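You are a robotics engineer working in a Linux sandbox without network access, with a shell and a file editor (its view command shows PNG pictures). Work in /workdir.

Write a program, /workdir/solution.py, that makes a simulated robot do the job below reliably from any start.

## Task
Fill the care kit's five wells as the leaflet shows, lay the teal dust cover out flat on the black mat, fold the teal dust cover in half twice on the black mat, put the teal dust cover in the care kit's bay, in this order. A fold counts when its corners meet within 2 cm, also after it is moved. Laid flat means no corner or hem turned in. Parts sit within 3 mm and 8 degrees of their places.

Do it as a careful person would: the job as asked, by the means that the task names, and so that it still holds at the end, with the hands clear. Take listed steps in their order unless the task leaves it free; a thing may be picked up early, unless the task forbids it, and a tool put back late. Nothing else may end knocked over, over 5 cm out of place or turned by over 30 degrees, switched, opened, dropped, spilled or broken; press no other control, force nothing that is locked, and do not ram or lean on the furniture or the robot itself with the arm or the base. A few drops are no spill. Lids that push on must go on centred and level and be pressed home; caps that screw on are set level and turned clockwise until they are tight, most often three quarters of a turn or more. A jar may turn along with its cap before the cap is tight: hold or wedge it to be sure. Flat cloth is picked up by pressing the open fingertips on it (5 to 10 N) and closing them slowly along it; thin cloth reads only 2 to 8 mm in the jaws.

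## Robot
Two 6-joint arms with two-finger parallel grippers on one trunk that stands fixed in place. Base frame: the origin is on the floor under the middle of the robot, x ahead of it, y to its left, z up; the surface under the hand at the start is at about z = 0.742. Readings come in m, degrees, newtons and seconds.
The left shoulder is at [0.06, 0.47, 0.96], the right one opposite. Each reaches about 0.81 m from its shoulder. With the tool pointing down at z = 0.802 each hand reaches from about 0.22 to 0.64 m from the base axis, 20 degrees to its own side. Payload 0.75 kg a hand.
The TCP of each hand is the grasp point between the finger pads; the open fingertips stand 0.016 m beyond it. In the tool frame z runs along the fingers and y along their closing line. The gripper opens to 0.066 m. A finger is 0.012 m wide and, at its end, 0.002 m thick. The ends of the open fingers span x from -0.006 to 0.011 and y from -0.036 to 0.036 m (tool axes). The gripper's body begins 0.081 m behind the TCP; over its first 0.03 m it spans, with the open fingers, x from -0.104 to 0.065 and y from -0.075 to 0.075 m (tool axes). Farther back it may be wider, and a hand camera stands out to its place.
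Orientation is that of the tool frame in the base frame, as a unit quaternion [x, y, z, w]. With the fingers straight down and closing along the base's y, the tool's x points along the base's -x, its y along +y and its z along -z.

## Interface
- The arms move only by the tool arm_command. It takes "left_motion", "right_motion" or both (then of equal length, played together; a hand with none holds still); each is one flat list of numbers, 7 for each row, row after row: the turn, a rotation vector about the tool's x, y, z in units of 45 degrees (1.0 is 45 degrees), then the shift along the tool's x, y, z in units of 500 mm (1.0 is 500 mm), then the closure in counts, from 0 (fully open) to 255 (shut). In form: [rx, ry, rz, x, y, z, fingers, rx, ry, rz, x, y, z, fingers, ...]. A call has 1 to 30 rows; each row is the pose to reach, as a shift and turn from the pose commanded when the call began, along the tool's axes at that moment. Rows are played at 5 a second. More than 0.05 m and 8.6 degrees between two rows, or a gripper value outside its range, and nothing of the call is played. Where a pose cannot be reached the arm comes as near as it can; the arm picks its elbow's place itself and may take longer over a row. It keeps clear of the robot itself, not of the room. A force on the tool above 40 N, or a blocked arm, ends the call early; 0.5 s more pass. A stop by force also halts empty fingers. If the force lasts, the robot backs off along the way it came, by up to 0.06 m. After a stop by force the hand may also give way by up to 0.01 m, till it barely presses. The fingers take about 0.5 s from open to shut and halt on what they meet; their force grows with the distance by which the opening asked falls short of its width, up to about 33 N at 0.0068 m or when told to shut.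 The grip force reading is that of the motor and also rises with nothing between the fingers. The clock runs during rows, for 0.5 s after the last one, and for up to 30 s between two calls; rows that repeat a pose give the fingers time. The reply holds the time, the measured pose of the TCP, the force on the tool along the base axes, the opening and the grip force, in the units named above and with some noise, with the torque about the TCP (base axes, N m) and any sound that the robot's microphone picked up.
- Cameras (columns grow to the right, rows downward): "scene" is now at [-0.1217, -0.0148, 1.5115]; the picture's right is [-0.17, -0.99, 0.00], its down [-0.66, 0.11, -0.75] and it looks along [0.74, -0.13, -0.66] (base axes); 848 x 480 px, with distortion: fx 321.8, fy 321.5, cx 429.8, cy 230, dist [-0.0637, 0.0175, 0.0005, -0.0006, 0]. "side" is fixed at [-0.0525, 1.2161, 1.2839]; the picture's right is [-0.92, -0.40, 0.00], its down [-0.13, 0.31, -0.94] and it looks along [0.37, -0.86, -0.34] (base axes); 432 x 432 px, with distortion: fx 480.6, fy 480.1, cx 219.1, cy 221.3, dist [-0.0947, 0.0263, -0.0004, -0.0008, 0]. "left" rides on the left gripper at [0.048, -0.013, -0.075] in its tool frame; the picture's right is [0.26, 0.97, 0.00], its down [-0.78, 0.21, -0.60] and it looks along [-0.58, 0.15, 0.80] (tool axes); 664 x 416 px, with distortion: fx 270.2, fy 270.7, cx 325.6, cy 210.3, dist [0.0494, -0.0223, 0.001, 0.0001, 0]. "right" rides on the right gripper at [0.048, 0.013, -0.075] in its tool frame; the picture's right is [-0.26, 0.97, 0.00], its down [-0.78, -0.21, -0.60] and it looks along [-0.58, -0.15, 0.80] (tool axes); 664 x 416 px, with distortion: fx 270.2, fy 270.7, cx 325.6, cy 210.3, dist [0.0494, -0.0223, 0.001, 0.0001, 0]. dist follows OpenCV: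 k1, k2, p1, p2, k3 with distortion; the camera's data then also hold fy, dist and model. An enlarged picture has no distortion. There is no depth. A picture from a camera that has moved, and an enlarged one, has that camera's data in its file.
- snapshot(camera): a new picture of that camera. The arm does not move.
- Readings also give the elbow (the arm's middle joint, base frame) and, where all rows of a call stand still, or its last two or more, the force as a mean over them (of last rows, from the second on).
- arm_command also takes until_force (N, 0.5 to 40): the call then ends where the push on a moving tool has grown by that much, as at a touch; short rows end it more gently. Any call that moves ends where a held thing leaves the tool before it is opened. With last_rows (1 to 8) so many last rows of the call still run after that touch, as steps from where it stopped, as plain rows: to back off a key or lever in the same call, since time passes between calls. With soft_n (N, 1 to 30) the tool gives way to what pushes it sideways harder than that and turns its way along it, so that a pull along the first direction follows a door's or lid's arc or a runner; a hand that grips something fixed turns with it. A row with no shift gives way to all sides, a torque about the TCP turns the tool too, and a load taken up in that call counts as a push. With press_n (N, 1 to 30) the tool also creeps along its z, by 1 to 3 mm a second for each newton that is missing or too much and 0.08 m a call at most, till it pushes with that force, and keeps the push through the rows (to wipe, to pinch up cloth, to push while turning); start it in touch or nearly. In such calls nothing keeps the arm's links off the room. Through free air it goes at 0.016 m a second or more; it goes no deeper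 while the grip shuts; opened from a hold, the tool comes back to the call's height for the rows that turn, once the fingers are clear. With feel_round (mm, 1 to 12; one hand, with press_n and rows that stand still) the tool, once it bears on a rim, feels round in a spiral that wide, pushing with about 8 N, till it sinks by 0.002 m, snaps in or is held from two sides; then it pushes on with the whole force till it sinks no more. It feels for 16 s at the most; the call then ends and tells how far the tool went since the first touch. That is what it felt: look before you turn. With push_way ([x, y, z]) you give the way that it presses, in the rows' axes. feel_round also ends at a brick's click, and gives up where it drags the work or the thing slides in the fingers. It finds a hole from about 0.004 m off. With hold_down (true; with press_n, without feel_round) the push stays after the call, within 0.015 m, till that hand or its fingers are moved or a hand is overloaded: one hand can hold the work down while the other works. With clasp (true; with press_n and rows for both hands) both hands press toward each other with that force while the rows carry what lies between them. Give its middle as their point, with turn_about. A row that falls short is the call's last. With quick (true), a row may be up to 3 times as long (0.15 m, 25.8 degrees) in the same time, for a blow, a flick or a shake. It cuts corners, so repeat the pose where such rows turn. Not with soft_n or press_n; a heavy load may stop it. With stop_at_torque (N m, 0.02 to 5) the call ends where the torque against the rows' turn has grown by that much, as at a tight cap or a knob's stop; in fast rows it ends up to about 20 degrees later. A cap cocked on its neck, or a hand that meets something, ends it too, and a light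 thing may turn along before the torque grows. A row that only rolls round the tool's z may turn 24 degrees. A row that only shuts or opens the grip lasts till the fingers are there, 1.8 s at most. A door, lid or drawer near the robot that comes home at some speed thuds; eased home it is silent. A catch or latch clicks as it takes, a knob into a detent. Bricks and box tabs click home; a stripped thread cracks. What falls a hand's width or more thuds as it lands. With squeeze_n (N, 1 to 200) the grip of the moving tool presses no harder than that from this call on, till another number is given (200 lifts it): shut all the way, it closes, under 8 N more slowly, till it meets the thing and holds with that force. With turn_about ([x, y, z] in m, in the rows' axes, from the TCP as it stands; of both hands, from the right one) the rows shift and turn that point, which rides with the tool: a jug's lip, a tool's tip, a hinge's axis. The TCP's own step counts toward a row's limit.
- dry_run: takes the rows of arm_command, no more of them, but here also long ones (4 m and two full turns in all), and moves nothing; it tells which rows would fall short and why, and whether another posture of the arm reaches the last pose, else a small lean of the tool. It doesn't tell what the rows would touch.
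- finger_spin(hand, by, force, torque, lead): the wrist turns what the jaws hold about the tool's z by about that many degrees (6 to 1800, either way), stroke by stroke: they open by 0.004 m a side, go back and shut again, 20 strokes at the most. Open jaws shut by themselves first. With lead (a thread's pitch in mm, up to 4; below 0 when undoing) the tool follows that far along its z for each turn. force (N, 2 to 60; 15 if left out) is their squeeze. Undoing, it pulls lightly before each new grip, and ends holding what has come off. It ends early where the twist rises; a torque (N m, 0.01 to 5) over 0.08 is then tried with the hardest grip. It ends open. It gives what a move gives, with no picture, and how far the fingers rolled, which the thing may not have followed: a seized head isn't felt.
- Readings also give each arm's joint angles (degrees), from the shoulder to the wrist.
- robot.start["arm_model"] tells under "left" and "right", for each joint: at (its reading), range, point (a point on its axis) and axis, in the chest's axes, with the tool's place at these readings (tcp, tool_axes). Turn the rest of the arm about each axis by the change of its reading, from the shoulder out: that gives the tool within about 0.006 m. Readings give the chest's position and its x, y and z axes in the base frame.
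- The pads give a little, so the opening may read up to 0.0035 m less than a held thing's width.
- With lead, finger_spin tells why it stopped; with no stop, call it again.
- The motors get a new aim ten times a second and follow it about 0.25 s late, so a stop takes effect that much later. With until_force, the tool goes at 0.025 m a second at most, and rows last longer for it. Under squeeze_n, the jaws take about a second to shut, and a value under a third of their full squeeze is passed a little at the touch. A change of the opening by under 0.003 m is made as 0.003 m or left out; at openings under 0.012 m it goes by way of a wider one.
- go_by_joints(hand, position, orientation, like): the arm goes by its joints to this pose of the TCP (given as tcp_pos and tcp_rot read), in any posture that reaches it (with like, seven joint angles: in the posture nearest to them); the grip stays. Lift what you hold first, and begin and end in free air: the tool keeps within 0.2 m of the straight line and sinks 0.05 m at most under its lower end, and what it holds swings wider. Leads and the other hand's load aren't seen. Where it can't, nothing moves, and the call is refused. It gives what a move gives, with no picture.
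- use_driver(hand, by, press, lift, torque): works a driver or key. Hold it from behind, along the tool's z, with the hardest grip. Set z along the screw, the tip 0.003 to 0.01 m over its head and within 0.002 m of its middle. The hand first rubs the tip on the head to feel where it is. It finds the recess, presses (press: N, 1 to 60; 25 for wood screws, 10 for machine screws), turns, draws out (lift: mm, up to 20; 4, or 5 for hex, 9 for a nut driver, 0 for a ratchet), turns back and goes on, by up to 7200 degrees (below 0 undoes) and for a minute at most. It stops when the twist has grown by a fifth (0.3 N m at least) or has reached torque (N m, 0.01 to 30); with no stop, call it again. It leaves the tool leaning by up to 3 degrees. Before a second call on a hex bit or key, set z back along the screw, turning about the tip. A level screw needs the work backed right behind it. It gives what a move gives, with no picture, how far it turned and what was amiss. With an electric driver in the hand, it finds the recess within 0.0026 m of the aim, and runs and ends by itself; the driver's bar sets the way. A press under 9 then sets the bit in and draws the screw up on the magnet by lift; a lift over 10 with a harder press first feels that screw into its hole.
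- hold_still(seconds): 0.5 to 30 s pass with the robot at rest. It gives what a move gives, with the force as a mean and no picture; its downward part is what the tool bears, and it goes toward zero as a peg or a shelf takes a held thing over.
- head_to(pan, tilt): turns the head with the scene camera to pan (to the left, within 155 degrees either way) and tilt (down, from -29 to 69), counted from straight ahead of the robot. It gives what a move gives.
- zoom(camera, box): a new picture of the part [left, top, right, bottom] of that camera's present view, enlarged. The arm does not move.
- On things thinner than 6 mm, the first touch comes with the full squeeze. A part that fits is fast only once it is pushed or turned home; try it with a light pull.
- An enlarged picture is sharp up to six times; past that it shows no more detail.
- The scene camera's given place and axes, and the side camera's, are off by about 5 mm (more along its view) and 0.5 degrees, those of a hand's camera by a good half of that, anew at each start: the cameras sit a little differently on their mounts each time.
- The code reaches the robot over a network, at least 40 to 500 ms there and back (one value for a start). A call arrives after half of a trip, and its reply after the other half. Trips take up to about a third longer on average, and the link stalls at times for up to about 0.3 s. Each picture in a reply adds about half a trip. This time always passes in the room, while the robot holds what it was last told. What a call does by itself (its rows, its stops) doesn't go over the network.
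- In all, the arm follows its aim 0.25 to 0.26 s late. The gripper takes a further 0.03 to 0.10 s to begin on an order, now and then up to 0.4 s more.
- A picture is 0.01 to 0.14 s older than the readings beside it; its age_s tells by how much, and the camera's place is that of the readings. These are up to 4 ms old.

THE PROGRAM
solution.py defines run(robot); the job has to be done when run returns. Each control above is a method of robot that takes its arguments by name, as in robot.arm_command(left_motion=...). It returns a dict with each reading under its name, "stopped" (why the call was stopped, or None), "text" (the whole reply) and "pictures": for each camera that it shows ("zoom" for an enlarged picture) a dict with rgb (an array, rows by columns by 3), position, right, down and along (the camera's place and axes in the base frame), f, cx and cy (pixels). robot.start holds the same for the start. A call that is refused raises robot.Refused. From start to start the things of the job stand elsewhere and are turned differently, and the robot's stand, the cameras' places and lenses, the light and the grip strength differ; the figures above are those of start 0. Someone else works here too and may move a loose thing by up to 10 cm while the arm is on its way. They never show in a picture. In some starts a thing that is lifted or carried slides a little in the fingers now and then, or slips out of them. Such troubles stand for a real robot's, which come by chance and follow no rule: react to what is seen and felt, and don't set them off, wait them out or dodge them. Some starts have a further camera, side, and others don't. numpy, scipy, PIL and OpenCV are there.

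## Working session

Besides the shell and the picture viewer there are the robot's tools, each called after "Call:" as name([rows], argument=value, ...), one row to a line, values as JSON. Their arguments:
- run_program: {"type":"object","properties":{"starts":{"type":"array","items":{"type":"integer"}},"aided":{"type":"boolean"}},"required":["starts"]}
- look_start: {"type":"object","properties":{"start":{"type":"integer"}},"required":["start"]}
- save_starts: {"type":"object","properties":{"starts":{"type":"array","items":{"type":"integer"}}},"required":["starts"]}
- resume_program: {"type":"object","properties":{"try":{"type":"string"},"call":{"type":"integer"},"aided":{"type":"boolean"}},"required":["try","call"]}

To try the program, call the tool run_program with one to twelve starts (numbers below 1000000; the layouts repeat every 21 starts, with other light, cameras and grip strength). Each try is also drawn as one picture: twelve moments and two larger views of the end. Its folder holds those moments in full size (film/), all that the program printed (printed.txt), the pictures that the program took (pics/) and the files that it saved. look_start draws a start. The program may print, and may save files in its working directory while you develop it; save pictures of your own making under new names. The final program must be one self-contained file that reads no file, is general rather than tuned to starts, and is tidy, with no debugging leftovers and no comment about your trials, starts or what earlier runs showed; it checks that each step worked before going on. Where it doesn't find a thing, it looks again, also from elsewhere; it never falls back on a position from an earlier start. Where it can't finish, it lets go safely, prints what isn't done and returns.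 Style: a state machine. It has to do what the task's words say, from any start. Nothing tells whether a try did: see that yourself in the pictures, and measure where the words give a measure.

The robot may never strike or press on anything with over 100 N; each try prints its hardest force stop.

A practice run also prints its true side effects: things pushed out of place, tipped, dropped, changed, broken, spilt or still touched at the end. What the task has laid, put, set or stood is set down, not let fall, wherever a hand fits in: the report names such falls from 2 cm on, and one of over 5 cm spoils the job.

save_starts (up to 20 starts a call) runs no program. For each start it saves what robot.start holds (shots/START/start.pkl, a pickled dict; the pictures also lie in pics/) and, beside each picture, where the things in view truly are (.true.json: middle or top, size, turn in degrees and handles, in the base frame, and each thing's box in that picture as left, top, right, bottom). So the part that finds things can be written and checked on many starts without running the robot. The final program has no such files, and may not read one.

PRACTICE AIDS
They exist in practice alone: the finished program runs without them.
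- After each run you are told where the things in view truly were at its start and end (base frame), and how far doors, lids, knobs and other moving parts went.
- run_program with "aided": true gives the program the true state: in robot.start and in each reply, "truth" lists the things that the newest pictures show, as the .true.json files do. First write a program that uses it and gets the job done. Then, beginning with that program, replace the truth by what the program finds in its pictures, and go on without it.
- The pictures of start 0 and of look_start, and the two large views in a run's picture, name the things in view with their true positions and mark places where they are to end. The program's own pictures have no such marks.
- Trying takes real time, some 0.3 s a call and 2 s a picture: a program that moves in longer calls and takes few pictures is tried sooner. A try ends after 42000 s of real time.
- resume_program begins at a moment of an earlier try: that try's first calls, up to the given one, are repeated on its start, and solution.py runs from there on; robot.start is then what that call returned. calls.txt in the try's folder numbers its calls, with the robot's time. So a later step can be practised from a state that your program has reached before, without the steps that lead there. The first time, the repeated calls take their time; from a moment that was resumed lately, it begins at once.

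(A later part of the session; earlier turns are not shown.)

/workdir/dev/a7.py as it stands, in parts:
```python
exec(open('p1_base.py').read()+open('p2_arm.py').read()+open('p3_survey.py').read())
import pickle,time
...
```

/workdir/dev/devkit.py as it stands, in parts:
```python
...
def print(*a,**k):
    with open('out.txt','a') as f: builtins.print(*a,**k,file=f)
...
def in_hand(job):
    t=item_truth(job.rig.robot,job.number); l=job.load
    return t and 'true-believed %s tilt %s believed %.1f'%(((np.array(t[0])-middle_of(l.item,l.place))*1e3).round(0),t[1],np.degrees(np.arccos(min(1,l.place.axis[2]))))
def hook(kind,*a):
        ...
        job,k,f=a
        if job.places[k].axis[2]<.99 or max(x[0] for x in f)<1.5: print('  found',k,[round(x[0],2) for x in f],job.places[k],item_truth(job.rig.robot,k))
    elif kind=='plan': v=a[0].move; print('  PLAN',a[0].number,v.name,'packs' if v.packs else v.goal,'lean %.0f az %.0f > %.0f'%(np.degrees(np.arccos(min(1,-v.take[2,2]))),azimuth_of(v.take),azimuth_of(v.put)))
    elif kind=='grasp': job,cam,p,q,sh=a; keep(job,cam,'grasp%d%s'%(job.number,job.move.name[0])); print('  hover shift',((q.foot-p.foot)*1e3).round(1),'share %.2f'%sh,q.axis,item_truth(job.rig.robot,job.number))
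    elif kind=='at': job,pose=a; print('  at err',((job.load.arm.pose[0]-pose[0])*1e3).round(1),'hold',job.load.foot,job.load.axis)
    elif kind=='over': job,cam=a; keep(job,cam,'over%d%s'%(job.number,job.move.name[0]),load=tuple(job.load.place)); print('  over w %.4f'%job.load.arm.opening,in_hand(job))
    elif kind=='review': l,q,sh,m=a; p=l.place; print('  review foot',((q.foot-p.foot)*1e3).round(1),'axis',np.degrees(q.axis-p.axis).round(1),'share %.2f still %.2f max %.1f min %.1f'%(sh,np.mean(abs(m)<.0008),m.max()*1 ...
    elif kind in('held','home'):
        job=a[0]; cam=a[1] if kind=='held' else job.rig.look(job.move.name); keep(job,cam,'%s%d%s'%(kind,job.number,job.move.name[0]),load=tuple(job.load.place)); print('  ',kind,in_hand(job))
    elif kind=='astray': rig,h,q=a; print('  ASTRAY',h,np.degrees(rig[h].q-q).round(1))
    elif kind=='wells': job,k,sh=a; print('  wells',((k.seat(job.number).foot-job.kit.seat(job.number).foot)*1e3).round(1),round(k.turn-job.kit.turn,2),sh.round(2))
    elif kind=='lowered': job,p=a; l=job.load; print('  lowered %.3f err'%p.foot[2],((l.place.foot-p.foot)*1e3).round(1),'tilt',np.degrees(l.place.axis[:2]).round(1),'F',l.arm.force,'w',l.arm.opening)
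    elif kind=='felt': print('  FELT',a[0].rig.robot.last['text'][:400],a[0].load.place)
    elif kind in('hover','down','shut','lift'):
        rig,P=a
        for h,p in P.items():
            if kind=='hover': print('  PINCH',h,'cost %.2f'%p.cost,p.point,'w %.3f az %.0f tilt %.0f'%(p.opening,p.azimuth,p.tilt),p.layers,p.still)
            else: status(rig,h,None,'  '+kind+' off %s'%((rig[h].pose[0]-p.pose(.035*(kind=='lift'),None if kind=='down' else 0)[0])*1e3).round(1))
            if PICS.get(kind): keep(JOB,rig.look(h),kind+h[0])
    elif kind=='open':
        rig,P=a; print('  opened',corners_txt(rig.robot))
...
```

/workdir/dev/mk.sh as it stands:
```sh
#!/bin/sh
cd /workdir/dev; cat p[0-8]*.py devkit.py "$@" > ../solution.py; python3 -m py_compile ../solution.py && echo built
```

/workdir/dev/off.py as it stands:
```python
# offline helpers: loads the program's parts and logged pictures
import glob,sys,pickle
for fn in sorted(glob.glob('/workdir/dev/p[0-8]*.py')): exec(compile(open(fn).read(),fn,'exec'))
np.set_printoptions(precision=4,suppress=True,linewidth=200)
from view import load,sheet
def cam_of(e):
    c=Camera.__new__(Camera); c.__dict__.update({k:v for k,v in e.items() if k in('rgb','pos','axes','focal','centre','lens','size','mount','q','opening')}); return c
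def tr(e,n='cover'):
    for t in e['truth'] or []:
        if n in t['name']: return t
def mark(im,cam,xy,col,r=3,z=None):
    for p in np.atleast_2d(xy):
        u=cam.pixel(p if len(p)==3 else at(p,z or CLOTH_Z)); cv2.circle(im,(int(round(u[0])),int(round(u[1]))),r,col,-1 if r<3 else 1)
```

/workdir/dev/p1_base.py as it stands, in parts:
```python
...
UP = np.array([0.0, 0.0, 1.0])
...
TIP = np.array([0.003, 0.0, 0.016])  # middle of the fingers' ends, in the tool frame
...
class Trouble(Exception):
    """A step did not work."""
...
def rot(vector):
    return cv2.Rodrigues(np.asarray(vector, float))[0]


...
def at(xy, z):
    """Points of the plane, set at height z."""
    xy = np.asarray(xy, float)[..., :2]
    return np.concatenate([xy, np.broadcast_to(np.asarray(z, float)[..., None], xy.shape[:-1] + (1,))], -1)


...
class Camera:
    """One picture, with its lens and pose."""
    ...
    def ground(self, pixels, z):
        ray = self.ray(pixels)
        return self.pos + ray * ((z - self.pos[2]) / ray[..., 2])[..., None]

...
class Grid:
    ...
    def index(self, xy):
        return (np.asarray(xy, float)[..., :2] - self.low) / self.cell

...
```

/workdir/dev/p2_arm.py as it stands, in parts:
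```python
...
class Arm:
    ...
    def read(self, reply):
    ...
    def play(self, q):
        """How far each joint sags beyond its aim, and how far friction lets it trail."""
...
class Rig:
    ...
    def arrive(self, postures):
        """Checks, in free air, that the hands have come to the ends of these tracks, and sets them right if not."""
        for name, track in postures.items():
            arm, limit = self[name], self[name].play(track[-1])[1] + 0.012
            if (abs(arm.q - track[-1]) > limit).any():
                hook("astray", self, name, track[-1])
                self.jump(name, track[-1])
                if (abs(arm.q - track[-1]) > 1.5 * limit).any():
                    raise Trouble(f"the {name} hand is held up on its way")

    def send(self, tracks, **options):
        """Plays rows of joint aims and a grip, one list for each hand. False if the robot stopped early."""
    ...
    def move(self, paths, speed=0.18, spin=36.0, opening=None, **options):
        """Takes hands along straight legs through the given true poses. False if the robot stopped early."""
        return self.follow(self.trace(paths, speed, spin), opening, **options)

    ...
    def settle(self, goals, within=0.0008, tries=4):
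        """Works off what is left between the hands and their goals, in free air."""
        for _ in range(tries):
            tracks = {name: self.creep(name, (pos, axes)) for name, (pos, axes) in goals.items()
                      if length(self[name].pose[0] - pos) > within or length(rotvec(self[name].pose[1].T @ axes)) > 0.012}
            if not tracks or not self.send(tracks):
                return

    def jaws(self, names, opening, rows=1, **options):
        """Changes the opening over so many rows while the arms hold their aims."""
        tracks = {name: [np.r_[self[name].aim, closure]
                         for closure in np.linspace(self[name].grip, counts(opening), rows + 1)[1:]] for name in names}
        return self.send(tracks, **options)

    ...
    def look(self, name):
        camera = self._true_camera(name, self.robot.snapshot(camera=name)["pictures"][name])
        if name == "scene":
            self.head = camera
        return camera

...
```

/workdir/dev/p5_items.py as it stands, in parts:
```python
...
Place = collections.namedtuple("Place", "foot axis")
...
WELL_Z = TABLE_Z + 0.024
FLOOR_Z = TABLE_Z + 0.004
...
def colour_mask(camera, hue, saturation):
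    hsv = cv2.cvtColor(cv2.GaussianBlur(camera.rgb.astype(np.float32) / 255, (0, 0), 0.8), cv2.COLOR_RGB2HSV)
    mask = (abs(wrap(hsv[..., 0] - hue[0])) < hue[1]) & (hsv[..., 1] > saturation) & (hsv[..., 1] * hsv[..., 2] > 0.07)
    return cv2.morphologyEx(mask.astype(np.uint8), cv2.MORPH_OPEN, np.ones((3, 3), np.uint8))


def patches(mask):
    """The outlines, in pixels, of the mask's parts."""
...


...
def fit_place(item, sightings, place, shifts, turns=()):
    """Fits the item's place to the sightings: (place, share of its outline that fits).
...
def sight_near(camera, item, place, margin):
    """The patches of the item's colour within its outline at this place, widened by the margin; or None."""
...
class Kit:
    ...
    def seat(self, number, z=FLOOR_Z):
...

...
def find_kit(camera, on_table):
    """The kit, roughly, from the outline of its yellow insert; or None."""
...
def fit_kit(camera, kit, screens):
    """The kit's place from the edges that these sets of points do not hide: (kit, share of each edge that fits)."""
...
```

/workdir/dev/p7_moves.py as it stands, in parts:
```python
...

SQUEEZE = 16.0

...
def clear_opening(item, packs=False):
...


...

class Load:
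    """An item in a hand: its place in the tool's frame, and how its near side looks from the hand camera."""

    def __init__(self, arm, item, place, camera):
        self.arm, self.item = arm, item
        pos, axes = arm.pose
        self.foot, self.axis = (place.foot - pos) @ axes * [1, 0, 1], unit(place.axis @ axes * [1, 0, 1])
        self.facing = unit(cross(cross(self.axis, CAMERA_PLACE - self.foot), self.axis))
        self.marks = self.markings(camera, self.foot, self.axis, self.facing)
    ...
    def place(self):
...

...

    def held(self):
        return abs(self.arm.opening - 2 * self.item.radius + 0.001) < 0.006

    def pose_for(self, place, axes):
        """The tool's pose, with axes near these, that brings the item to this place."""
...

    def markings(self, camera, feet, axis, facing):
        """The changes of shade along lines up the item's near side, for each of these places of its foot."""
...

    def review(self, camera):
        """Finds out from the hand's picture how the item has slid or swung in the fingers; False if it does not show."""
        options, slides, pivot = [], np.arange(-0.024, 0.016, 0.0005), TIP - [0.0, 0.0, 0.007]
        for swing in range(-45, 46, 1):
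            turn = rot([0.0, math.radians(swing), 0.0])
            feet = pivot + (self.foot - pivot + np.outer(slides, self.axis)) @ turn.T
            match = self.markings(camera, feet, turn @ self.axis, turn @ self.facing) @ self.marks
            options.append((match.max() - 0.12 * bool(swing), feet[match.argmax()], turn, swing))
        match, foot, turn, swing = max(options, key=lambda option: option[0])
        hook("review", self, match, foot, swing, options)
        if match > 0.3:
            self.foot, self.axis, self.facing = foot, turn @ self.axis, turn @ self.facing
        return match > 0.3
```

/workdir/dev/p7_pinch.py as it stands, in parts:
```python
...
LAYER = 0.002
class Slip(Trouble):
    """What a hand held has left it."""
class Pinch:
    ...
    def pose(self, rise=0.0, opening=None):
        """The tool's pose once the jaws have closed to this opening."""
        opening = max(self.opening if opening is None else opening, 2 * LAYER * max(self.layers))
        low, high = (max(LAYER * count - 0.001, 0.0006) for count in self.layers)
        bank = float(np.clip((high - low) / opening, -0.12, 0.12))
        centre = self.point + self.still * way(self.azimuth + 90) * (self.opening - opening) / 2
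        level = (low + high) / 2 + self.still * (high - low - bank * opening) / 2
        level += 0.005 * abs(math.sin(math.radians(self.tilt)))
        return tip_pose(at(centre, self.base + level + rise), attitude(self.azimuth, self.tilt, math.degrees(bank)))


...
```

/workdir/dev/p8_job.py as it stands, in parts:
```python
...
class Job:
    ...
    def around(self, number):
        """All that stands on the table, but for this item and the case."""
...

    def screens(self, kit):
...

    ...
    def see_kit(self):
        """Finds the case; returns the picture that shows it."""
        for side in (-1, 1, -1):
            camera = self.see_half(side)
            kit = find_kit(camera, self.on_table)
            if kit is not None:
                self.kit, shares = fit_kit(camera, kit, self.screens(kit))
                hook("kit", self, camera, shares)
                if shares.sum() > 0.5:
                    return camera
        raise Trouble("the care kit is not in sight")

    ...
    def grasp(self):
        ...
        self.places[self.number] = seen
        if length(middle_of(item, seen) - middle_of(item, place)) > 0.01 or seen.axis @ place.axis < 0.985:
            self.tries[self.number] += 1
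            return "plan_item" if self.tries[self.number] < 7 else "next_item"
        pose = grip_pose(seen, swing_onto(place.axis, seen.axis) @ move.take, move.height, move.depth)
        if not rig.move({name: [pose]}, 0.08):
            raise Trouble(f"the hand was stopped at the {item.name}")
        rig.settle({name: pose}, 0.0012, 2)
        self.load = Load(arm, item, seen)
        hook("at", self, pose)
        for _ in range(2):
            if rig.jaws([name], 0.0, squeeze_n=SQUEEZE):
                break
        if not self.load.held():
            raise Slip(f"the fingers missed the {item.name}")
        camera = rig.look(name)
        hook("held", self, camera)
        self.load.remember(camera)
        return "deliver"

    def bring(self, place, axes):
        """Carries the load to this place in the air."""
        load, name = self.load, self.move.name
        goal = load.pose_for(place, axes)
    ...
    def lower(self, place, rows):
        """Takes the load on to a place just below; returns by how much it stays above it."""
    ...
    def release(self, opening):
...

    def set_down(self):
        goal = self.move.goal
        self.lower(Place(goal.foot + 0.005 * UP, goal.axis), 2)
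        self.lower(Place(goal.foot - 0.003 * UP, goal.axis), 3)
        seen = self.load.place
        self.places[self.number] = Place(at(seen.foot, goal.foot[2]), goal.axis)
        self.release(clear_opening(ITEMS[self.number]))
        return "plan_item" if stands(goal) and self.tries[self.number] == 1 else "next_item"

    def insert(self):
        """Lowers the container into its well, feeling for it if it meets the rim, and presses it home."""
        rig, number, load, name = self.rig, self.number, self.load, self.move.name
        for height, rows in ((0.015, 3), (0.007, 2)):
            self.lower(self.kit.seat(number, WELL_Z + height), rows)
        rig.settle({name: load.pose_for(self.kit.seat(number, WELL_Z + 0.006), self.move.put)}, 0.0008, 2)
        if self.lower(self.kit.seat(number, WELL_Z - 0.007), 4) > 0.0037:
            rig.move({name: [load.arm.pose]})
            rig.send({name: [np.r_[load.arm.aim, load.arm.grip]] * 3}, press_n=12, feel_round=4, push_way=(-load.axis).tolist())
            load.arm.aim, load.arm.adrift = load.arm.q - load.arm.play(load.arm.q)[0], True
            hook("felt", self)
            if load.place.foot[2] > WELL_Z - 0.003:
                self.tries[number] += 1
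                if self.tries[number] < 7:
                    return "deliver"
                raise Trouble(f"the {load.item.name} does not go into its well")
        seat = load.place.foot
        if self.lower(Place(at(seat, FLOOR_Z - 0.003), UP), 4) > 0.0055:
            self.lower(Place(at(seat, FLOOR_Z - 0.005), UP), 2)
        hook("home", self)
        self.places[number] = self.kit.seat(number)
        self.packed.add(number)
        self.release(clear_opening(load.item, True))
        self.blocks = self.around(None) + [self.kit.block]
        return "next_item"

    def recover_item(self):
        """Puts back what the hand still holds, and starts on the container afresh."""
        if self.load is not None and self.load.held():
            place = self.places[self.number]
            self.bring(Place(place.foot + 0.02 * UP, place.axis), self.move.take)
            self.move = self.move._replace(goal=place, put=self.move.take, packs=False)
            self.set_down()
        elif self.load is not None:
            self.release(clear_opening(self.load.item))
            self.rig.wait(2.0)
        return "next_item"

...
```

```bash
cd /workdir/dev; sed -i 's/^rows=\[\]/import off; off.hook=hook; rows=[]/' b13.py; python3 b13.py
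```

```text
 2 over0r dx 2.0 true slide -1.2 tilt 2 | match 0.72 slide -1.5 swing -3 m0 0.63 mo 0.79 | after z 0.4
 2 home0r dx 2.0 true slide 1.5 tilt 0 | match 0.38 slide 1.5 swing 0 m0 0.38 mo 0.49 | after z -0.0
 2 home1r dx 0.5 true slide 1.5 tilt 0 | match 0.44 slide 2.2 swing -6 m0 0.16 mo 0.56 | after z -0.6
 2 over2r dx 0.3 true slide -1.8 tilt 1 | match 0.50 slide -0.5 swing 0 m0 0.50 mo 0.54 | after z -1.3
 2 home2r dx 0.3 true slide -0.3 tilt 1 | match 0.59 slide 2.0 swing 0 m0 0.59 mo 0.45 | after z -2.3
 2 home3r dx -1.5 true slide -0.7 tilt 1 | match 0.47 slide 1.0 swing 0 m0 0.47 mo 0.40 | after z -1.7
 2 over4r dx 1.1 true slide -2.8 tilt 2 | match 0.68 slide -1.0 swing -2 m0 0.65 mo 0.66 | after z -1.7
 4 over0l dx -0.8 true slide -0.2 tilt 0 | match 0.59 slide 0.5 swing 0 m0 0.59 mo 0.41 | after z -0.7
 4 over0r dx 0.9 true slide -1.8 tilt 0 | match 0.73 slide -7.5 swing 0 m0 0.73 mo 0.56 | after z 5.7
 4 home0r dx 0.9 true slide 7.5 tilt 0 | match 0.35 slide -4.3 swing -7 m0 0.28 mo 0.47 | after z 11.9
 4 home1r dx 1.1 true slide 10.0 tilt 36 | match 0.50 slide 10.2 swing 22 m0 0.35 mo 0.62 | after z 5.2
 4 over2r dx -1.2 true slide -1.5 tilt 1 | match 0.65 slide -0.4 swing -2 m0 0.64 mo 0.56 | after z -1.0
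 4 home2r dx -1.2 true slide -0.1 tilt 0 | match 0.62 slide 1.0 swing 0 m0 0.62 mo 0.59 | after z -1.1
 7 over0r dx 2.5 true slide -2.0 tilt 1 | match 0.69 slide -4.0 swing 0 m0 0.69 mo 0.48 | after z 3.0
 7 home0r dx 2.5 true slide 3.3 tilt 0 | match 0.37 slide -5.0 swing -5 m0 0.26 mo 0.49 | after z 9.3
 7 home1r dx 1.0 true slide 9.8 tilt 24 | match 0.51 slide 5.8 swing 14 m0 0.28 mo 0.63 | after z 5.8
 7 over2l dx 2.3 true slide -0.6 tilt 1 | match 0.59 slide -0.5 swing 0 m0 0.59 mo 0.47 | after z -0.1
 7 home2r dx -0.4 true slide 1.3 tilt 1 | match 0.62 slide 2.0 swing 0 m0 0.62 mo 0.39 | after z -0.7
 7 home3r dx -0.2 true slide 0.7 tilt 1 | match 0.61 slide 1.5 swing 0 m0 0.61 mo 0.52 | after z -0.8
 8 over0r dx -0.3 true slide -0.7 tilt 0 | match 0.78 slide -3.0 swing 0 m0 0.78 mo 0.47 | after z 2.3
 8 home0r dx -0.3 true slide 2.9 tilt 0 | match 0.50 slide 2.0 swing 0 m0 0.50 mo 0.45 | after z 0.9
 8 over1l dx 1.0 true slide -7.4 tilt 0 | match 0.80 slide -7.5 swing 0 m0 0.80 mo 0.53 | after z 0.1
 8 over2l dx 1.4 true slide -1.9 tilt 1 | match 0.63 slide -2.0 swing 0 m0 0.63 mo 0.54 | after z 0.1
 8 over2r dx 0.3 true slide -1.0 tilt 2 | match 0.60 slide -2.5 swing 0 m0 0.60 mo 0.32 | after z 2.5
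 8 home2r dx 0.3 true slide 25.6 tilt 28 | match 0.35 slide 8.5 swing 3 m0 0.30 mo 0.46 | after z 18.1
 8 home2r dx 0.8 true slide 20.8 tilt 37 | match 0.53 slide 20.1 swing 23 m0 0.18 mo 0.65 | after z 4.7
 8 over3l dx -0.3 true slide -4.5 tilt 0 | match 0.79 slide -4.0 swing 0 m0 0.79 mo 0.69 | after z 0.5
10 over0r dx 1.8 true slide -1.7 tilt 0 | match 0.53 slide -1.5 swing 0 m0 0.53 mo 0.41 | after z -0.2
10 home0r dx 1.8 true slide 1.8 tilt 0 | match 0.27 slide 1.0 swing 0 m0 0.27 mo 0.33 | after z 1.8
10 home1r dx -0.3 true slide 2.0 tilt 3 | match 0.62 slide 0.1 swing -3 m0 0.50 mo 0.68 | after z 1.9
10 home2r dx -0.6 true slide 1.9 tilt 1 | match 0.65 slide 2.0 swing 0 m0 0.65 mo 0.41 | after z -0.1
10 home3r dx -3.1 true slide 19.4 tilt 0 | match 0.66 slide 15.5 swing 0 m0 0.66 mo 0.71 | after z 3.9
10 over4r dx -0.2 true slide -0.7 tilt 2 | match 0.70 slide -1.0 swing -1 m0 0.68 mo 0.64 | after z 0.3
11 over0r dx 0.2 true slide 0.1 tilt 1 | match 0.69 slide 4.5 swing 0 m0 0.69 mo 0.44 | after z -4.4
11 home0r dx 0.2 true slide -3.6 tilt 0 | match 0.34 slide -3.5 swing 0 m0 0.34 mo 0.45 | after z -0.1
11 over2l dx -0.5 true slide -0.1 tilt 1 | match 0.77 slide 2.0 swing 0 m0 0.77 mo 0.56 | after z -2.1
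11 home2r dx -0.3 true slide 21.6 tilt 0 | match 0.26 slide 15.5 swing 0 m0 0.26 mo 0.33 | after z 21.6
11 over4r dx -0.7 true slide -0.2 tilt 2 | match 0.76 slide -0.5 swing 0 m0 0.76 mo 0.60 | after z 3.3
11 home4r dx -0.7 true slide 1.3 tilt 1 | match 0.77 slide 0.5 swing 0 m0 0.77 mo 0.75 | after z 3.8
13 home0r dx 0.3 true slide 0.0 tilt 0 | match 0.50 slide -1.0 swing 0 m0 0.50 mo 0.38 | after z 1.0
13 over1l dx 0.2 true slide -0.9 tilt 1 | match 0.56 slide 0.0 swing 0 m0 0.56 mo 0.46 | after z -0.9
13 home1r dx 0.0 true slide 11.5 tilt 32 | match 0.48 slide 6.1 swing 26 m0 0.25 mo 0.60 | after z 11.4
13 over2l dx 1.3 true slide -0.5 tilt 1 | match 0.61 slide 0.0 swing 0 m0 0.61 mo 0.43 | after z -0.5
13 over2r dx 1.3 true slide -0.4 tilt 0 | match 0.63 slide -1.0 swing 0 m0 0.63 mo 0.35 | after z 0.6
13 home2r dx 1.3 true slide 18.1 tilt 38 | match 0.59 slide 17.4 swing 24 m0 0.24 mo 0.71 | after z 3.5
13 over3l dx -0.2 true slide -0.1 tilt 0 | match 0.60 slide -1.0 swing 0 m0 0.60 mo 0.53 | after z 0.9Traceback (most recent call last):
  File "/workdir/dev/b13.py", line 17, in <module>
    sg=sight_near(cam,it,P0,.005); P1,sh=fit_place(it,[sg],P0,.002*np.eye(3)[:2])
                                         ~~~~~~~~~^^^^^^^^^^^^^^^^^^^^^^^^^^^^^^^
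  File "/workdir/dev/p5_items.py", line 102, in fit_place
    x = least_squares(weighted, x, max_nfev=15, ftol=1e-3).x
        ~~~~~~~~~~~~~^^^^^^^^^^^^^^^^^^^^^^^^^^^^^^^^^^^^^
    return func(*args, **kwargs)
    vector_fun = VectorFunction(
        fun_wrapped,
    ...<6 lines>...
        workers=workers
    )
    self._update_fun()
    ~~~~~~~~~~~~~~~~^^
    self.f = self.fun_wrapped(xp_copy(self.x))
             ~~~~~~~~~~~~~~~~^^^^^^^^^^^^^^^^^
    return np.atleast_1d(self.fun(x))
                         ~~~~~~~~^^^
    return self.f(x, *self.args, **self.kwargs)
           ~~~~~~^^^^^^^^^^^^^^^^^^^^^^^^^^^^^^
  File "/workdir/dev/p5_items.py", line 96, in weighted
    miss = excess(x) / scale
           ~~~~~~^^^
  File "/workdir/dev/p5_items.py", line 93, in excess
    return np.concatenate([sighting.excess(item, place_at(x)) for sighting in sightings])
                           ^^^^^^^^^^^^^^^
AttributeError: 'NoneType' object has no attribute 'excess'
```

```bash
cd /workdir/runs; grep -B7 -A16 -m1 "left the tool" 028_start8/out.txt | cut -c1-200; echo ......; grep -B9 -A3 -m1 "left the tool" 028_start16/out.txt | cut -c1-200; echo; cat 028_start*/out.txt | grep -E "lowered 0.757" | sed 's/.*err \[//; s/\].*//' | awk '{printf "(%s %s %s) ",$1,$2,$3}'; echo; cat 028_start*/out.txt | grep -E "  wells" | sed 's/  wells//' | awk '{printf "%s; ",$0}' | tr -s ' '; ls 028_start2/pics | tail -4
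```

```text
== STATE plan_item 50 t 65
  PLAN 0 left Place(foot=array([ 0.3341, -0.0089,  0.742 ]), axis=array([0., 0., 1.])) lean 0 az 0 > -60
== STATE grasp 50 t 65
  hover shift [ 0.5 -0.5  0. ] share 0.73 [0. 0. 1.] ([0.52, 0.424, 0.764], 0)
  at err [ 0.5  0.2 -0. ] hold [ 0.0034 -0.      0.049 ] [ 0.0016  0.     -1.    ]
   held true-believed [-5. -1. -2.] tilt 0 believed 0.3
== STATE deliver 57 t 76
   [stopped] 58 stopped in row 4 (left hand): the held thing left the tool; the commanded pose is now the measured one
SLIP the load slipped out of the fingers
== STATE recover_item 59 t 84
== STATE next_item 61 t 88
  kit [ 0.3356 -0.2757] 0.23 [1. 1. 1. 1. 1. 1. 1.] true bay [0.515, -0.275, 0.744]
== STATE plan_item 66 t 96
  PLAN 0 left Place(foot=array([ 0.3341, -0.0089,  0.742 ]), axis=array([0., 0., 1.])) lean 0 az 0 > -60
== STATE grasp 66 t 96
  hover shift [ 0.7 -0.4  0. ] share 0.73 [0. 0. 1.] ([0.518, 0.439, 0.764], 0)
  at err [-0.7 -0.3  0.4] hold [0.0021 0.     0.0494] [ 0.005 -0.    -1.   ]
   held true-believed [-3. -1.  3.] tilt 0 believed 0.1
== STATE deliver 71 t 105
  over w 0.0480 true-believed [-4. -1.  1.] tilt 0 believed 0.3
  review foot [-2.5  4.   1.4] axis [ 3.3 -5.6 -0.4] share 0.97 still 0.70 max 3.7 min -0.6
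== STATE set_down 73 t 111
  lowered 0.747 err [-0.7  1.5 -3.7] tilt [ 0.1 -0.2] F [ 11.  -20.9  -6.5] w 0.048
  lowered 0.739 err [ 1.1 -1.2  3.6] tilt [-0.4  0.5] F [-8.  14.6  6.4] w 0.048
......
  lowered 0.747 err [ 0.7 -1.3  0.6] tilt [-0.1  0.2] F [-4.4  8.5  4. ] w 0.0481
  lowered 0.739 err [1.  1.  1.6] tilt [-0.3 -0.2] F [0.5 0.5 8. ] w 0.0481
== STATE plan_item 62 t 79
  PLAN 0 right packs lean 0 az 60 > 15
== STATE grasp 62 t 79
  hover shift [ 0.9 -1.8  0. ] share 1.00 [0. 0. 1.] ([0.331, 0.008, 0.766], 0)
  at err [-0.3  0.9 -0.1] hold [ 0.0035 -0.      0.0489] [ 0.0016  0.     -1.    ]
   held true-believed [-1.  0. -1.] tilt 0 believed 0.3
== STATE deliver 69 t 90
   [stopped] 70 stopped in row 5 (right hand): the held thing left the tool; the commanded pose is now the measured one
SLIP the load slipped out of the fingers
== STATE recover_item 71 t 96
== STATE next_item 73 t 100

(1. -0.5 1.8) (0.4 1.1 0.9) (1. 0.3 0.7) (2.6 -1.6 5.8) (0.4 -3.1 4.9) (0.5 -0.2 0.2) (1.3 0.6 0.9) (-0.1 0.6 1.2) (2.9 -0.3 4.6) (0.8 0.1 0.2) (0.2 0.4 0.4) (0.1 1.2 0.9) (1.6 4.7 7.4) (-0.6 -0.4 1.2) (4.8 4.8 9.2) (-0.3 0.3 -0.7) (0.8 -0.3 1.2) (-0. 0. -0.6) (0.5 -0.2 0.1) (1.9 1.8 4.2) (0.7 0.8 0.4) (0.5 0.2 1.2) (0.4 -0.1 -0.3) (0.2 0.4 0.8) (-0.7 -1. -0.3) (-1.1 -0.1 -0.1) (0.7 1.1 2.7) (-0.9 -1.2 0.2) (2. 1.4 4.3) (-0.1 0.2 0.6) (0.3 -0.1 2.6) (1.4 -0. -0.2) (0.2 -1.2 0.3) (-1.2 0.4 0.1) (1.3 1.1 1.4) (0.5 1.4 1.1) (3.9 6.4 6.9) (6.6 3.9 9.2) (5.1 4.6 8.4) (0.6 -0.4 0.6) (0.7 -0.3 -0.4) (-0.1 0.1 -0.6) (2.5 0.9 2.9) (0.5 0.5 0.7) (0.5 -0.3 0.1) (-0.7 -0.5 0.2) (0.2 -1. 0.1) (1. -1.2 0.7) (0.4 -0.5 0.5) (-0.7 1. 0.5) (-0.5 -0.7 0.3) (0.2 -0.6 -0.7) (2.4 1.6 5.2) (4. 1.8 6.4) (0.5 0.2 0.9) (1.2 -0.3 1.1) (1.9 -0.4 3.2) (0.8 0. 0.7) (2.6 2.1 6.5) (0.1 0.2 0.6) (0.3 -1.1 -0.1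) (0.4 -1.9 0.7) (-0.2 0.4 0.8) (-0. -0.3 1.2) (4.4 4.7 7.5) (5.1 5.1 8.7) (4.4 5.3 8.7) 
 [-0.8 0.1 0. ] 0.1 [0.27 1. 1. 1. 0.7 ]; [-1.4 0.5 0. ] 0.23 [0. 0.47 1. 0. 0. ]; [-1.2 1. 0. ] 0.5 [0. 0.3 0.63 0.43 0. ]; [-1.1 1.8 0. ] 0.73 [0. 0. 0.37 0.53 0.8 ]; [-0.9 1.2 0. ] -0.0 [0. 0. 0. 0. 1.]; [-0.9 1.4 0. ] 0.91 [0. 0. 0. 0.47 0.73]; [-1.6 -0.3 0. ] 0.03 [0.43 1. 1. 1. 0.33]; [-1.8 0.2 0. ] 0.18 [0. 0.53 0.9 0. 0. ]; [-1.7 0.9 0. ] 0.45 [0. 0.3 0.67 0.43 0. ]; [-1.7 1.4 0. ] 0.12 [0. 0. 0.5 0.47 1. ]; [-1.8 1.9 0. ] 0.5 [0. 0. 0. 0.43 0.67]; [0.3 0.4 0. ] 0.41 [0.3 1. 0.63 0. 0. ]; [0. 0.4 0. ] 0.53 [0. 0.5 1. 0. 0. ]; [0.1 0.4 0. ] 0.37 [0.13 0.43 0.57 0. 0. ]; [0.5 0.3 0. ] 0.19 [0. 0.03 0.57 0.8 0. ]; [0.4 1.3 0. ] 0.2 [0.2 0. 0.23 0.5 1. ]; [0.6 1.8 0. ] 0.27 [0.1 0.03 0.23 0.6 1. ]; [0.2 1.9 0. ] 0.19 [0. 0. 0.33 0.1 0.5 ]; [ 0.1 -0.1 0. ] 0.11 [0.27 1. 1. 1. 0.77]; [-0.1 0.4 0. ] 0.37 [0. 0.53 1. 0. 0. ]; [-2.5 -0.7 0. ] 0.64 [0.17 0.57 0.57 0. 0. ]; [0.1 0.5 0. ] 0.28 [0. 0.23 0.67 0.57 0. ]; [0.1 1.1 0. ] 0.62 [0. 0. 0.33 0.57 1. ]; [0.6 1.2 0. ] 0.68 [0. 0. 0. 0.47 0.73]; [-0.3 -0. 0. ] 0.97 [0.5 0.37 0. 0. 0. ]; [-0.5 0.3 0. ] 0.35 [0.13 0.5 0.57 0. 0. ]; [-0.3 0.4 0. ] 0.36 [0. 0.27 0.53 0.57 0. ]; [-0.4 0.7 0. ] 0.4 [0. 0. 0.33 0.47 1. ]; [-0.1 0.9 0. ] 0.37 [0. 0. 0. 0.47 0.67]; [-1.7 0.2 0. ] 0.05 [0.4 0.83 1. 1. 0.33]; [-1.6 0.5 0. ] 0.51 [0. 0.5 0.77 0. 0. ]; [-1.8 1. 0. ] 0.27 [0.17 0.27 0.47 1. 1. ]; [-1.3 1.4 0. ] 0.57 [0. 0. 0.37 0.53 0.53]; [-1.4 1.4 0. ] 0.46 [0. 0. 0. 0.47 0.67]; [0.8 0.5 0. ] 0.22 [0.2 1. 0.7 0. 0. ]; [0.9 1.6 0. ] -0.01 [0. 0.53 1. 0. 0. ]; [0.8 0.9 0. ] -0.07 [0. 0. 0.63 0.83 0. ]; [0.2 2.2 0. ] 0.24 [0.07 0.1 0.67 0.1 0. ]; [1.2 1.6 0. ] -0.13 [0. 0. 0.53 0.83 0. ]; [-0.1 2.2 0. ] 0.41 [0. 0. 0.3 0.57 1. ]; [0.8 2. 0. ] 0.25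 [0. 0. 0. 0.1 0.73]; [-0. -0.5 0. ] -0.03 [0.33 0.87 1. 1. 0.33]; [ 0. -0. 0.] 0.34 [0. 0.5 1. 0. 0. ]; [ 0.6 -0.3 0. ] 0.08 [0. 0.2 0.6 0.5 0. ]; [ 0.2 -0. 0. ] 0.47 [0. 0. 0.37 0.57 0.9 ]; [0.6 0. 0. ] 0.5 [0. 0. 0. 0.47 0.7 ]; [-1.1 0.6 0. ] 0.79 [0.33 0.2 0. 0. 0. ]; [-0.9 0.5 0. ] 0.7 [0.47 0.27 0. 0. 0. ]; [-1.1 0.9 0. ] -0.0 [0. 0.5 0. 0. 0. ]; [-0.9 1.2 0. ] 0.38 [0. 0.27 0.63 0.37 0. ]; [-0.8 1.3 0. ] -0.0 [0. 0. 0. 0.47 0. ]; [-0.4 2.6 0. ] 0.39 [0. 0. 0. 0.27 0.73]; [-0.8 0. 0. ] 0.08 [0.33 1. 1. 1. 0.6 ]; [-1.2 0.2 0. ] 0.5 [0. 0.5 1. 0. 0. ]; [-0.6 0.6 0. ] 0.28 [0.13 0.3 0.57 0. 0. ]; [-0.5 0.5 0. ] 0.26 [0. 0.27 0.63 0.57 0. ]; [-0.6 1.2 0. ] 0.63 [0. 0. 0.4 0.6 1. ]; [-0.2 1.2 0. ] 0.33 [0. 0. 0. 0.5 0.8]; [0.7 0. 0. ] 0.09 [0.27 0.83 1. 1. 0.4 ]; [0.6 0.8 0. ] 0.32 [0. 0.5 1. 0. 0. ]; [0.6 0.8 0. ] 0.29 [0. 0.33 0.47 1. 0.2 ]; [0.4 0.8 0. ] 0.71 [0. 0. 0.4 0.53 0.8 ]; [0.5 1.2 0. ] 0.31 [0. 0. 0. 0.5 0.7]; [-0.4 -0.3 0. ] 0.25 [0.23 1. 0.53 0. 0. ]; [-0.6 0.1 0. ] 0.31 [0. 0.4 0.83 0. 0. ]; [-0.6 0.1 0. ] 0.13 [0. 0.03 0.57 0.73 0. ]; [-0.3 0.6 0. ] -0.12 [0.13 0.27 0.63 0. 0. ]; [-0.3 0.4 0. ] 0.05 [0. 0.03 0.57 0.67 0. ]; 221_zoom.json
221_zoom.png
222_zoom.json
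222_zoom.png
```

```bash
cd /workdir/dev; python3 - <<'E'
s=open('p7_moves.py').read()
i=s.index('    def review(self, camera):')
s=s[:i]+'''    def review(self, camera):
        """Finds out from the hand's picture how the item has slid in the fingers; True if it has swung in them."""
        options, slides, pivot = [], np.arange(-0.024, 0.0241, 0.0005), TIP - [0.0, 0.0, 0.007]
        for swing in (degrees for degrees in range(-45, 46) if not 0 < abs(degrees) < 5):
            turn = rot([0.0, math.radians(swing), 0.0])
            feet = pivot + (self.foot - pivot + np.outer(slides, self.axis)) @ turn.T
            match = self.markings(camera, feet, turn @ self.axis, turn @ self.facing) @ self.marks - 3 * abs(slides)
            options.append((match.max() - 0.12 * bool(swing), feet[match.argmax()], turn, swing))
        match, foot, turn, swing = max(options, key=lambda option: option[0])
        hook("review", self, match, foot, swing)
        if match > 0.4:
            self.foot, self.axis, self.facing = foot, turn @ self.axis, turn @ self.facing
        return match > 0.4 and swing != 0
'''
s=s.replace("SQUEEZE = 16.0","SQUEEZE = 24.0")
s=s.replace('''    def held(self):
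        return abs(self.arm.opening - 2 * self.item.radius + 0.001) < 0.006
''','''    def held(self):
        return grips(self.arm, self.item)
''').replace('''class Load:''','''def grips(arm, item):
    return abs(arm.opening - 2 * item.radius + 0.001) < 0.006


class Load:''')
open('p7_moves.py','w').write(s)

s=open('p8_job.py').read()
a=s.index('        self.load = Load(arm, item, seen)'); b=s.index('        return "deliver"\n\n    def bring')
s=s[:a]+'''        for _ in range(2):
            if rig.jaws([name], 0.0, squeeze_n=SQUEEZE):
                break
        if not grips(arm, item):
            self.release(opening)
            raise Slip(f"the fingers missed the {item.name}")
        camera = rig.look(name)
        sighting = sight_near(camera, item, seen, 0.005)
        if upright_on_base and sighting is not None:
            seen = fit_place(item, [sighting], seen, 0.0004 * np.eye(3)[:2])[0]
        self.load = Load(arm, item, seen, camera)
        hook("held", self, camera)
'''+s[b:]
a=s.index('    def insert(self):'); b=s.index('    def recover_item(self):')
s=s[:a]+'''    def feel_for_well(self):
        """Lets the foot of the load circle on the rim till it sinks; True if it has."""
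        rig, load, name = self.rig, self.load, self.move.name
        rig.move({name: [load.arm.pose]})
        rig.send({name: [np.r_[load.arm.aim, load.arm.grip]] * 3}, press_n=9, feel_round=4, push_way=(-load.axis).tolist())
        load.arm.aim, load.arm.adrift = load.arm.q - load.arm.play(load.arm.q)[0], True
        hook("felt", self)
        return not load.review(rig.look(name)) and load.place.foot[2] < WELL_Z - 0.003

    def insert(self):
        """Lowers the container into its well, feeling for it if it meets the rim, and presses it home."""
        rig, number, load, name = self.rig, self.number, self.load, self.move.name
        for height, rows in ((0.015, 3), (0.007, 2)):
            self.lower(self.kit.seat(number, WELL_Z + height), rows)
        rig.settle({name: load.pose_for(self.kit.seat(number, WELL_Z + 0.005), self.move.put)}, 0.0008, 2)
        blocked = any(self.lower(self.kit.seat(number, WELL_Z - depth), 2) > 0.0027 for depth in (0.0, 0.0035, 0.008))
        if not blocked or self.feel_for_well():
            for depth in (0.002, 0.005):
                if self.lower(Place(at(load.place.foot, FLOOR_Z - depth), UP), 3) > 0.002:
                    break
            camera = rig.look(name)
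            hook("home", self, camera)
            if not load.review(camera) and load.place.foot[2] < FLOOR_Z + 0.012:
                self.places[number] = self.kit.seat(number)
                self.packed.add(number)
                self.release(clear_opening(load.item, True))
                self.blocks = self.around(None) + [self.kit.block]
                return "next_item"
        self.tries[number] += 1
        if self.tries[number] >= 7:
            raise Trouble(f"the {load.item.name} does not go into its well")
        return "deliver"

'''+s[b:]
s=s.replace('''            kit = find_kit(camera, self.on_table)
            if kit is not None:
                self.kit, shares = fit_kit(camera, kit, self.screens(kit))
                hook("kit", self, camera, shares)
                if shares.sum() > 0.5:
                    return camera
''','''            for guess in filter(None, (find_kit(camera, self.on_table), self.kit)):
                kit, shares = fit_kit(camera, guess, self.screens(guess))
                if shares.sum() > 1.2:
                    self.kit = kit
                    hook("kit", self, camera, shares)
                    return camera
''')
s=s.replace('''        self.lower(Place(goal.foot + 0.005 * UP, goal.axis), 2)
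        self.lower(Place(goal.foot - 0.003 * UP, goal.axis), 3)
''','''        self.lower(Place(goal.foot + 0.006 * UP, goal.axis), 2)
        for depth in (0.002, 0.005):
            if self.lower(Place(goal.foot - depth * UP, goal.axis), 2) > 0.0015:
                break
''')
open('p8_job.py','w').write(s)

s=open('p2_arm.py').read()
s=s.replace("self[name].play(track[-1])[1] + 0.012","self[name].play(track[-1])[1] + 0.028")
open('p2_arm.py','w').write(s)
s=open('p7_pinch.py').read()
s=s.replace("2 * LAYER * max(self.layers))","2 * LAYER * max(*self.layers, 1))")
open('p7_pinch.py','w').write(s)
s=open('devkit.py').read()
import re
s=re.sub(r"    elif kind=='review':.*\n","    elif kind=='review': l,m,f,sw=a; print('  review match %.2f slide %.1f swing %d'%(m,(f-l.foot)@l.axis*1e3,sw))\n",s)
s=s.replace("cam=a[1] if kind=='held' else job.rig.look(job.move.name);","cam=a[1];")
s=s.replace("a[0].rig.robot.last['text'][:400],a[0].load.place)","in_hand(a[0]))")
open('devkit.py','w').write(s)
E
cat > b14.py <<'E'
from off import *
import json
from PIL import Image
fn='../runs/028_start2/pics/221_zoom'; d=json.load(open(fn+'.json')); print(d.keys())
for i in range(200,223):
    try: d=json.load(open('../runs/028_start2/pics/%d_zoom.json'%i))
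    except: continue
    d=d.get('camera',d); d['rgb']=np.array(Image.open('../runs/028_start2/pics/%d_zoom.png'%i).convert('RGB')); cam=Camera(d)
    if cam.axes[1,2]>-.2: continue
    parts=[cam.ground(o,WELL_Z)[:,:2] for o in patches(colour_mask(cam,(48,12),.6))]
    parts=sorted((p for p in parts if .24<p.mean(0)[0]<.7),key=len,reverse=True)
    print(i,[(len(p),p.mean(0).round(2)) for p in parts],[np.round(cv2.minAreaRect(np.vstack(parts[:c]).astype(np.float32))[1],3) for c in range(1,len(parts)+1)]); break
E
python3 b14.py
```

```text
dict_keys(['position', 'right', 'down', 'along', 'f', 'cx', 'cy', 'age_s'])
```

```bash
cd /workdir/dev; sed -i 's/cam.axes\[1,2\]>-.2: continue/print(i,cam.axes[:,2]) or i<221 and i%2: continue/; s/range(200,223)/range(219,223)/; s/; break$//' b14.py; python3 b14.py
```

```text
dict_keys(['position', 'right', 'down', 'along', 'f', 'cx', 'cy', 'age_s'])
219 [ 0.6701 -0.0009 -0.7423]
220 [ 0.6701 -0.0009 -0.7423]
220 [] []
221 [ 0.6701 -0.0009 -0.7423]
221 [(398, array([ 0.32, -0.61])), (47, array([ 0.36, -0.48])), (43, array([ 0.36, -0.55])), (43, array([ 0.36, -0.6 ])), (40, array([ 0.36, -0.69])), (37, array([ 0.31, -0.48]))] [array([0.199, 0.031]), array([0.236, 0.057]), array([0.232, 0.059]), array([0.232, 0.061]), array([0.062, 0.231]), array([0.062, 0.231])]
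222 [ 0.6701 -0.0009 -0.7423]
222 [(114, array([ 0.32, -0.53])), (65, array([ 0.36, -0.48])), (58, array([ 0.37, -0.55])), (56, array([ 0.31, -0.48]))] [array([0.046, 0.021]), array([0.095, 0.037]), array([0.088, 0.061]), array([0.088, 0.061])]
```

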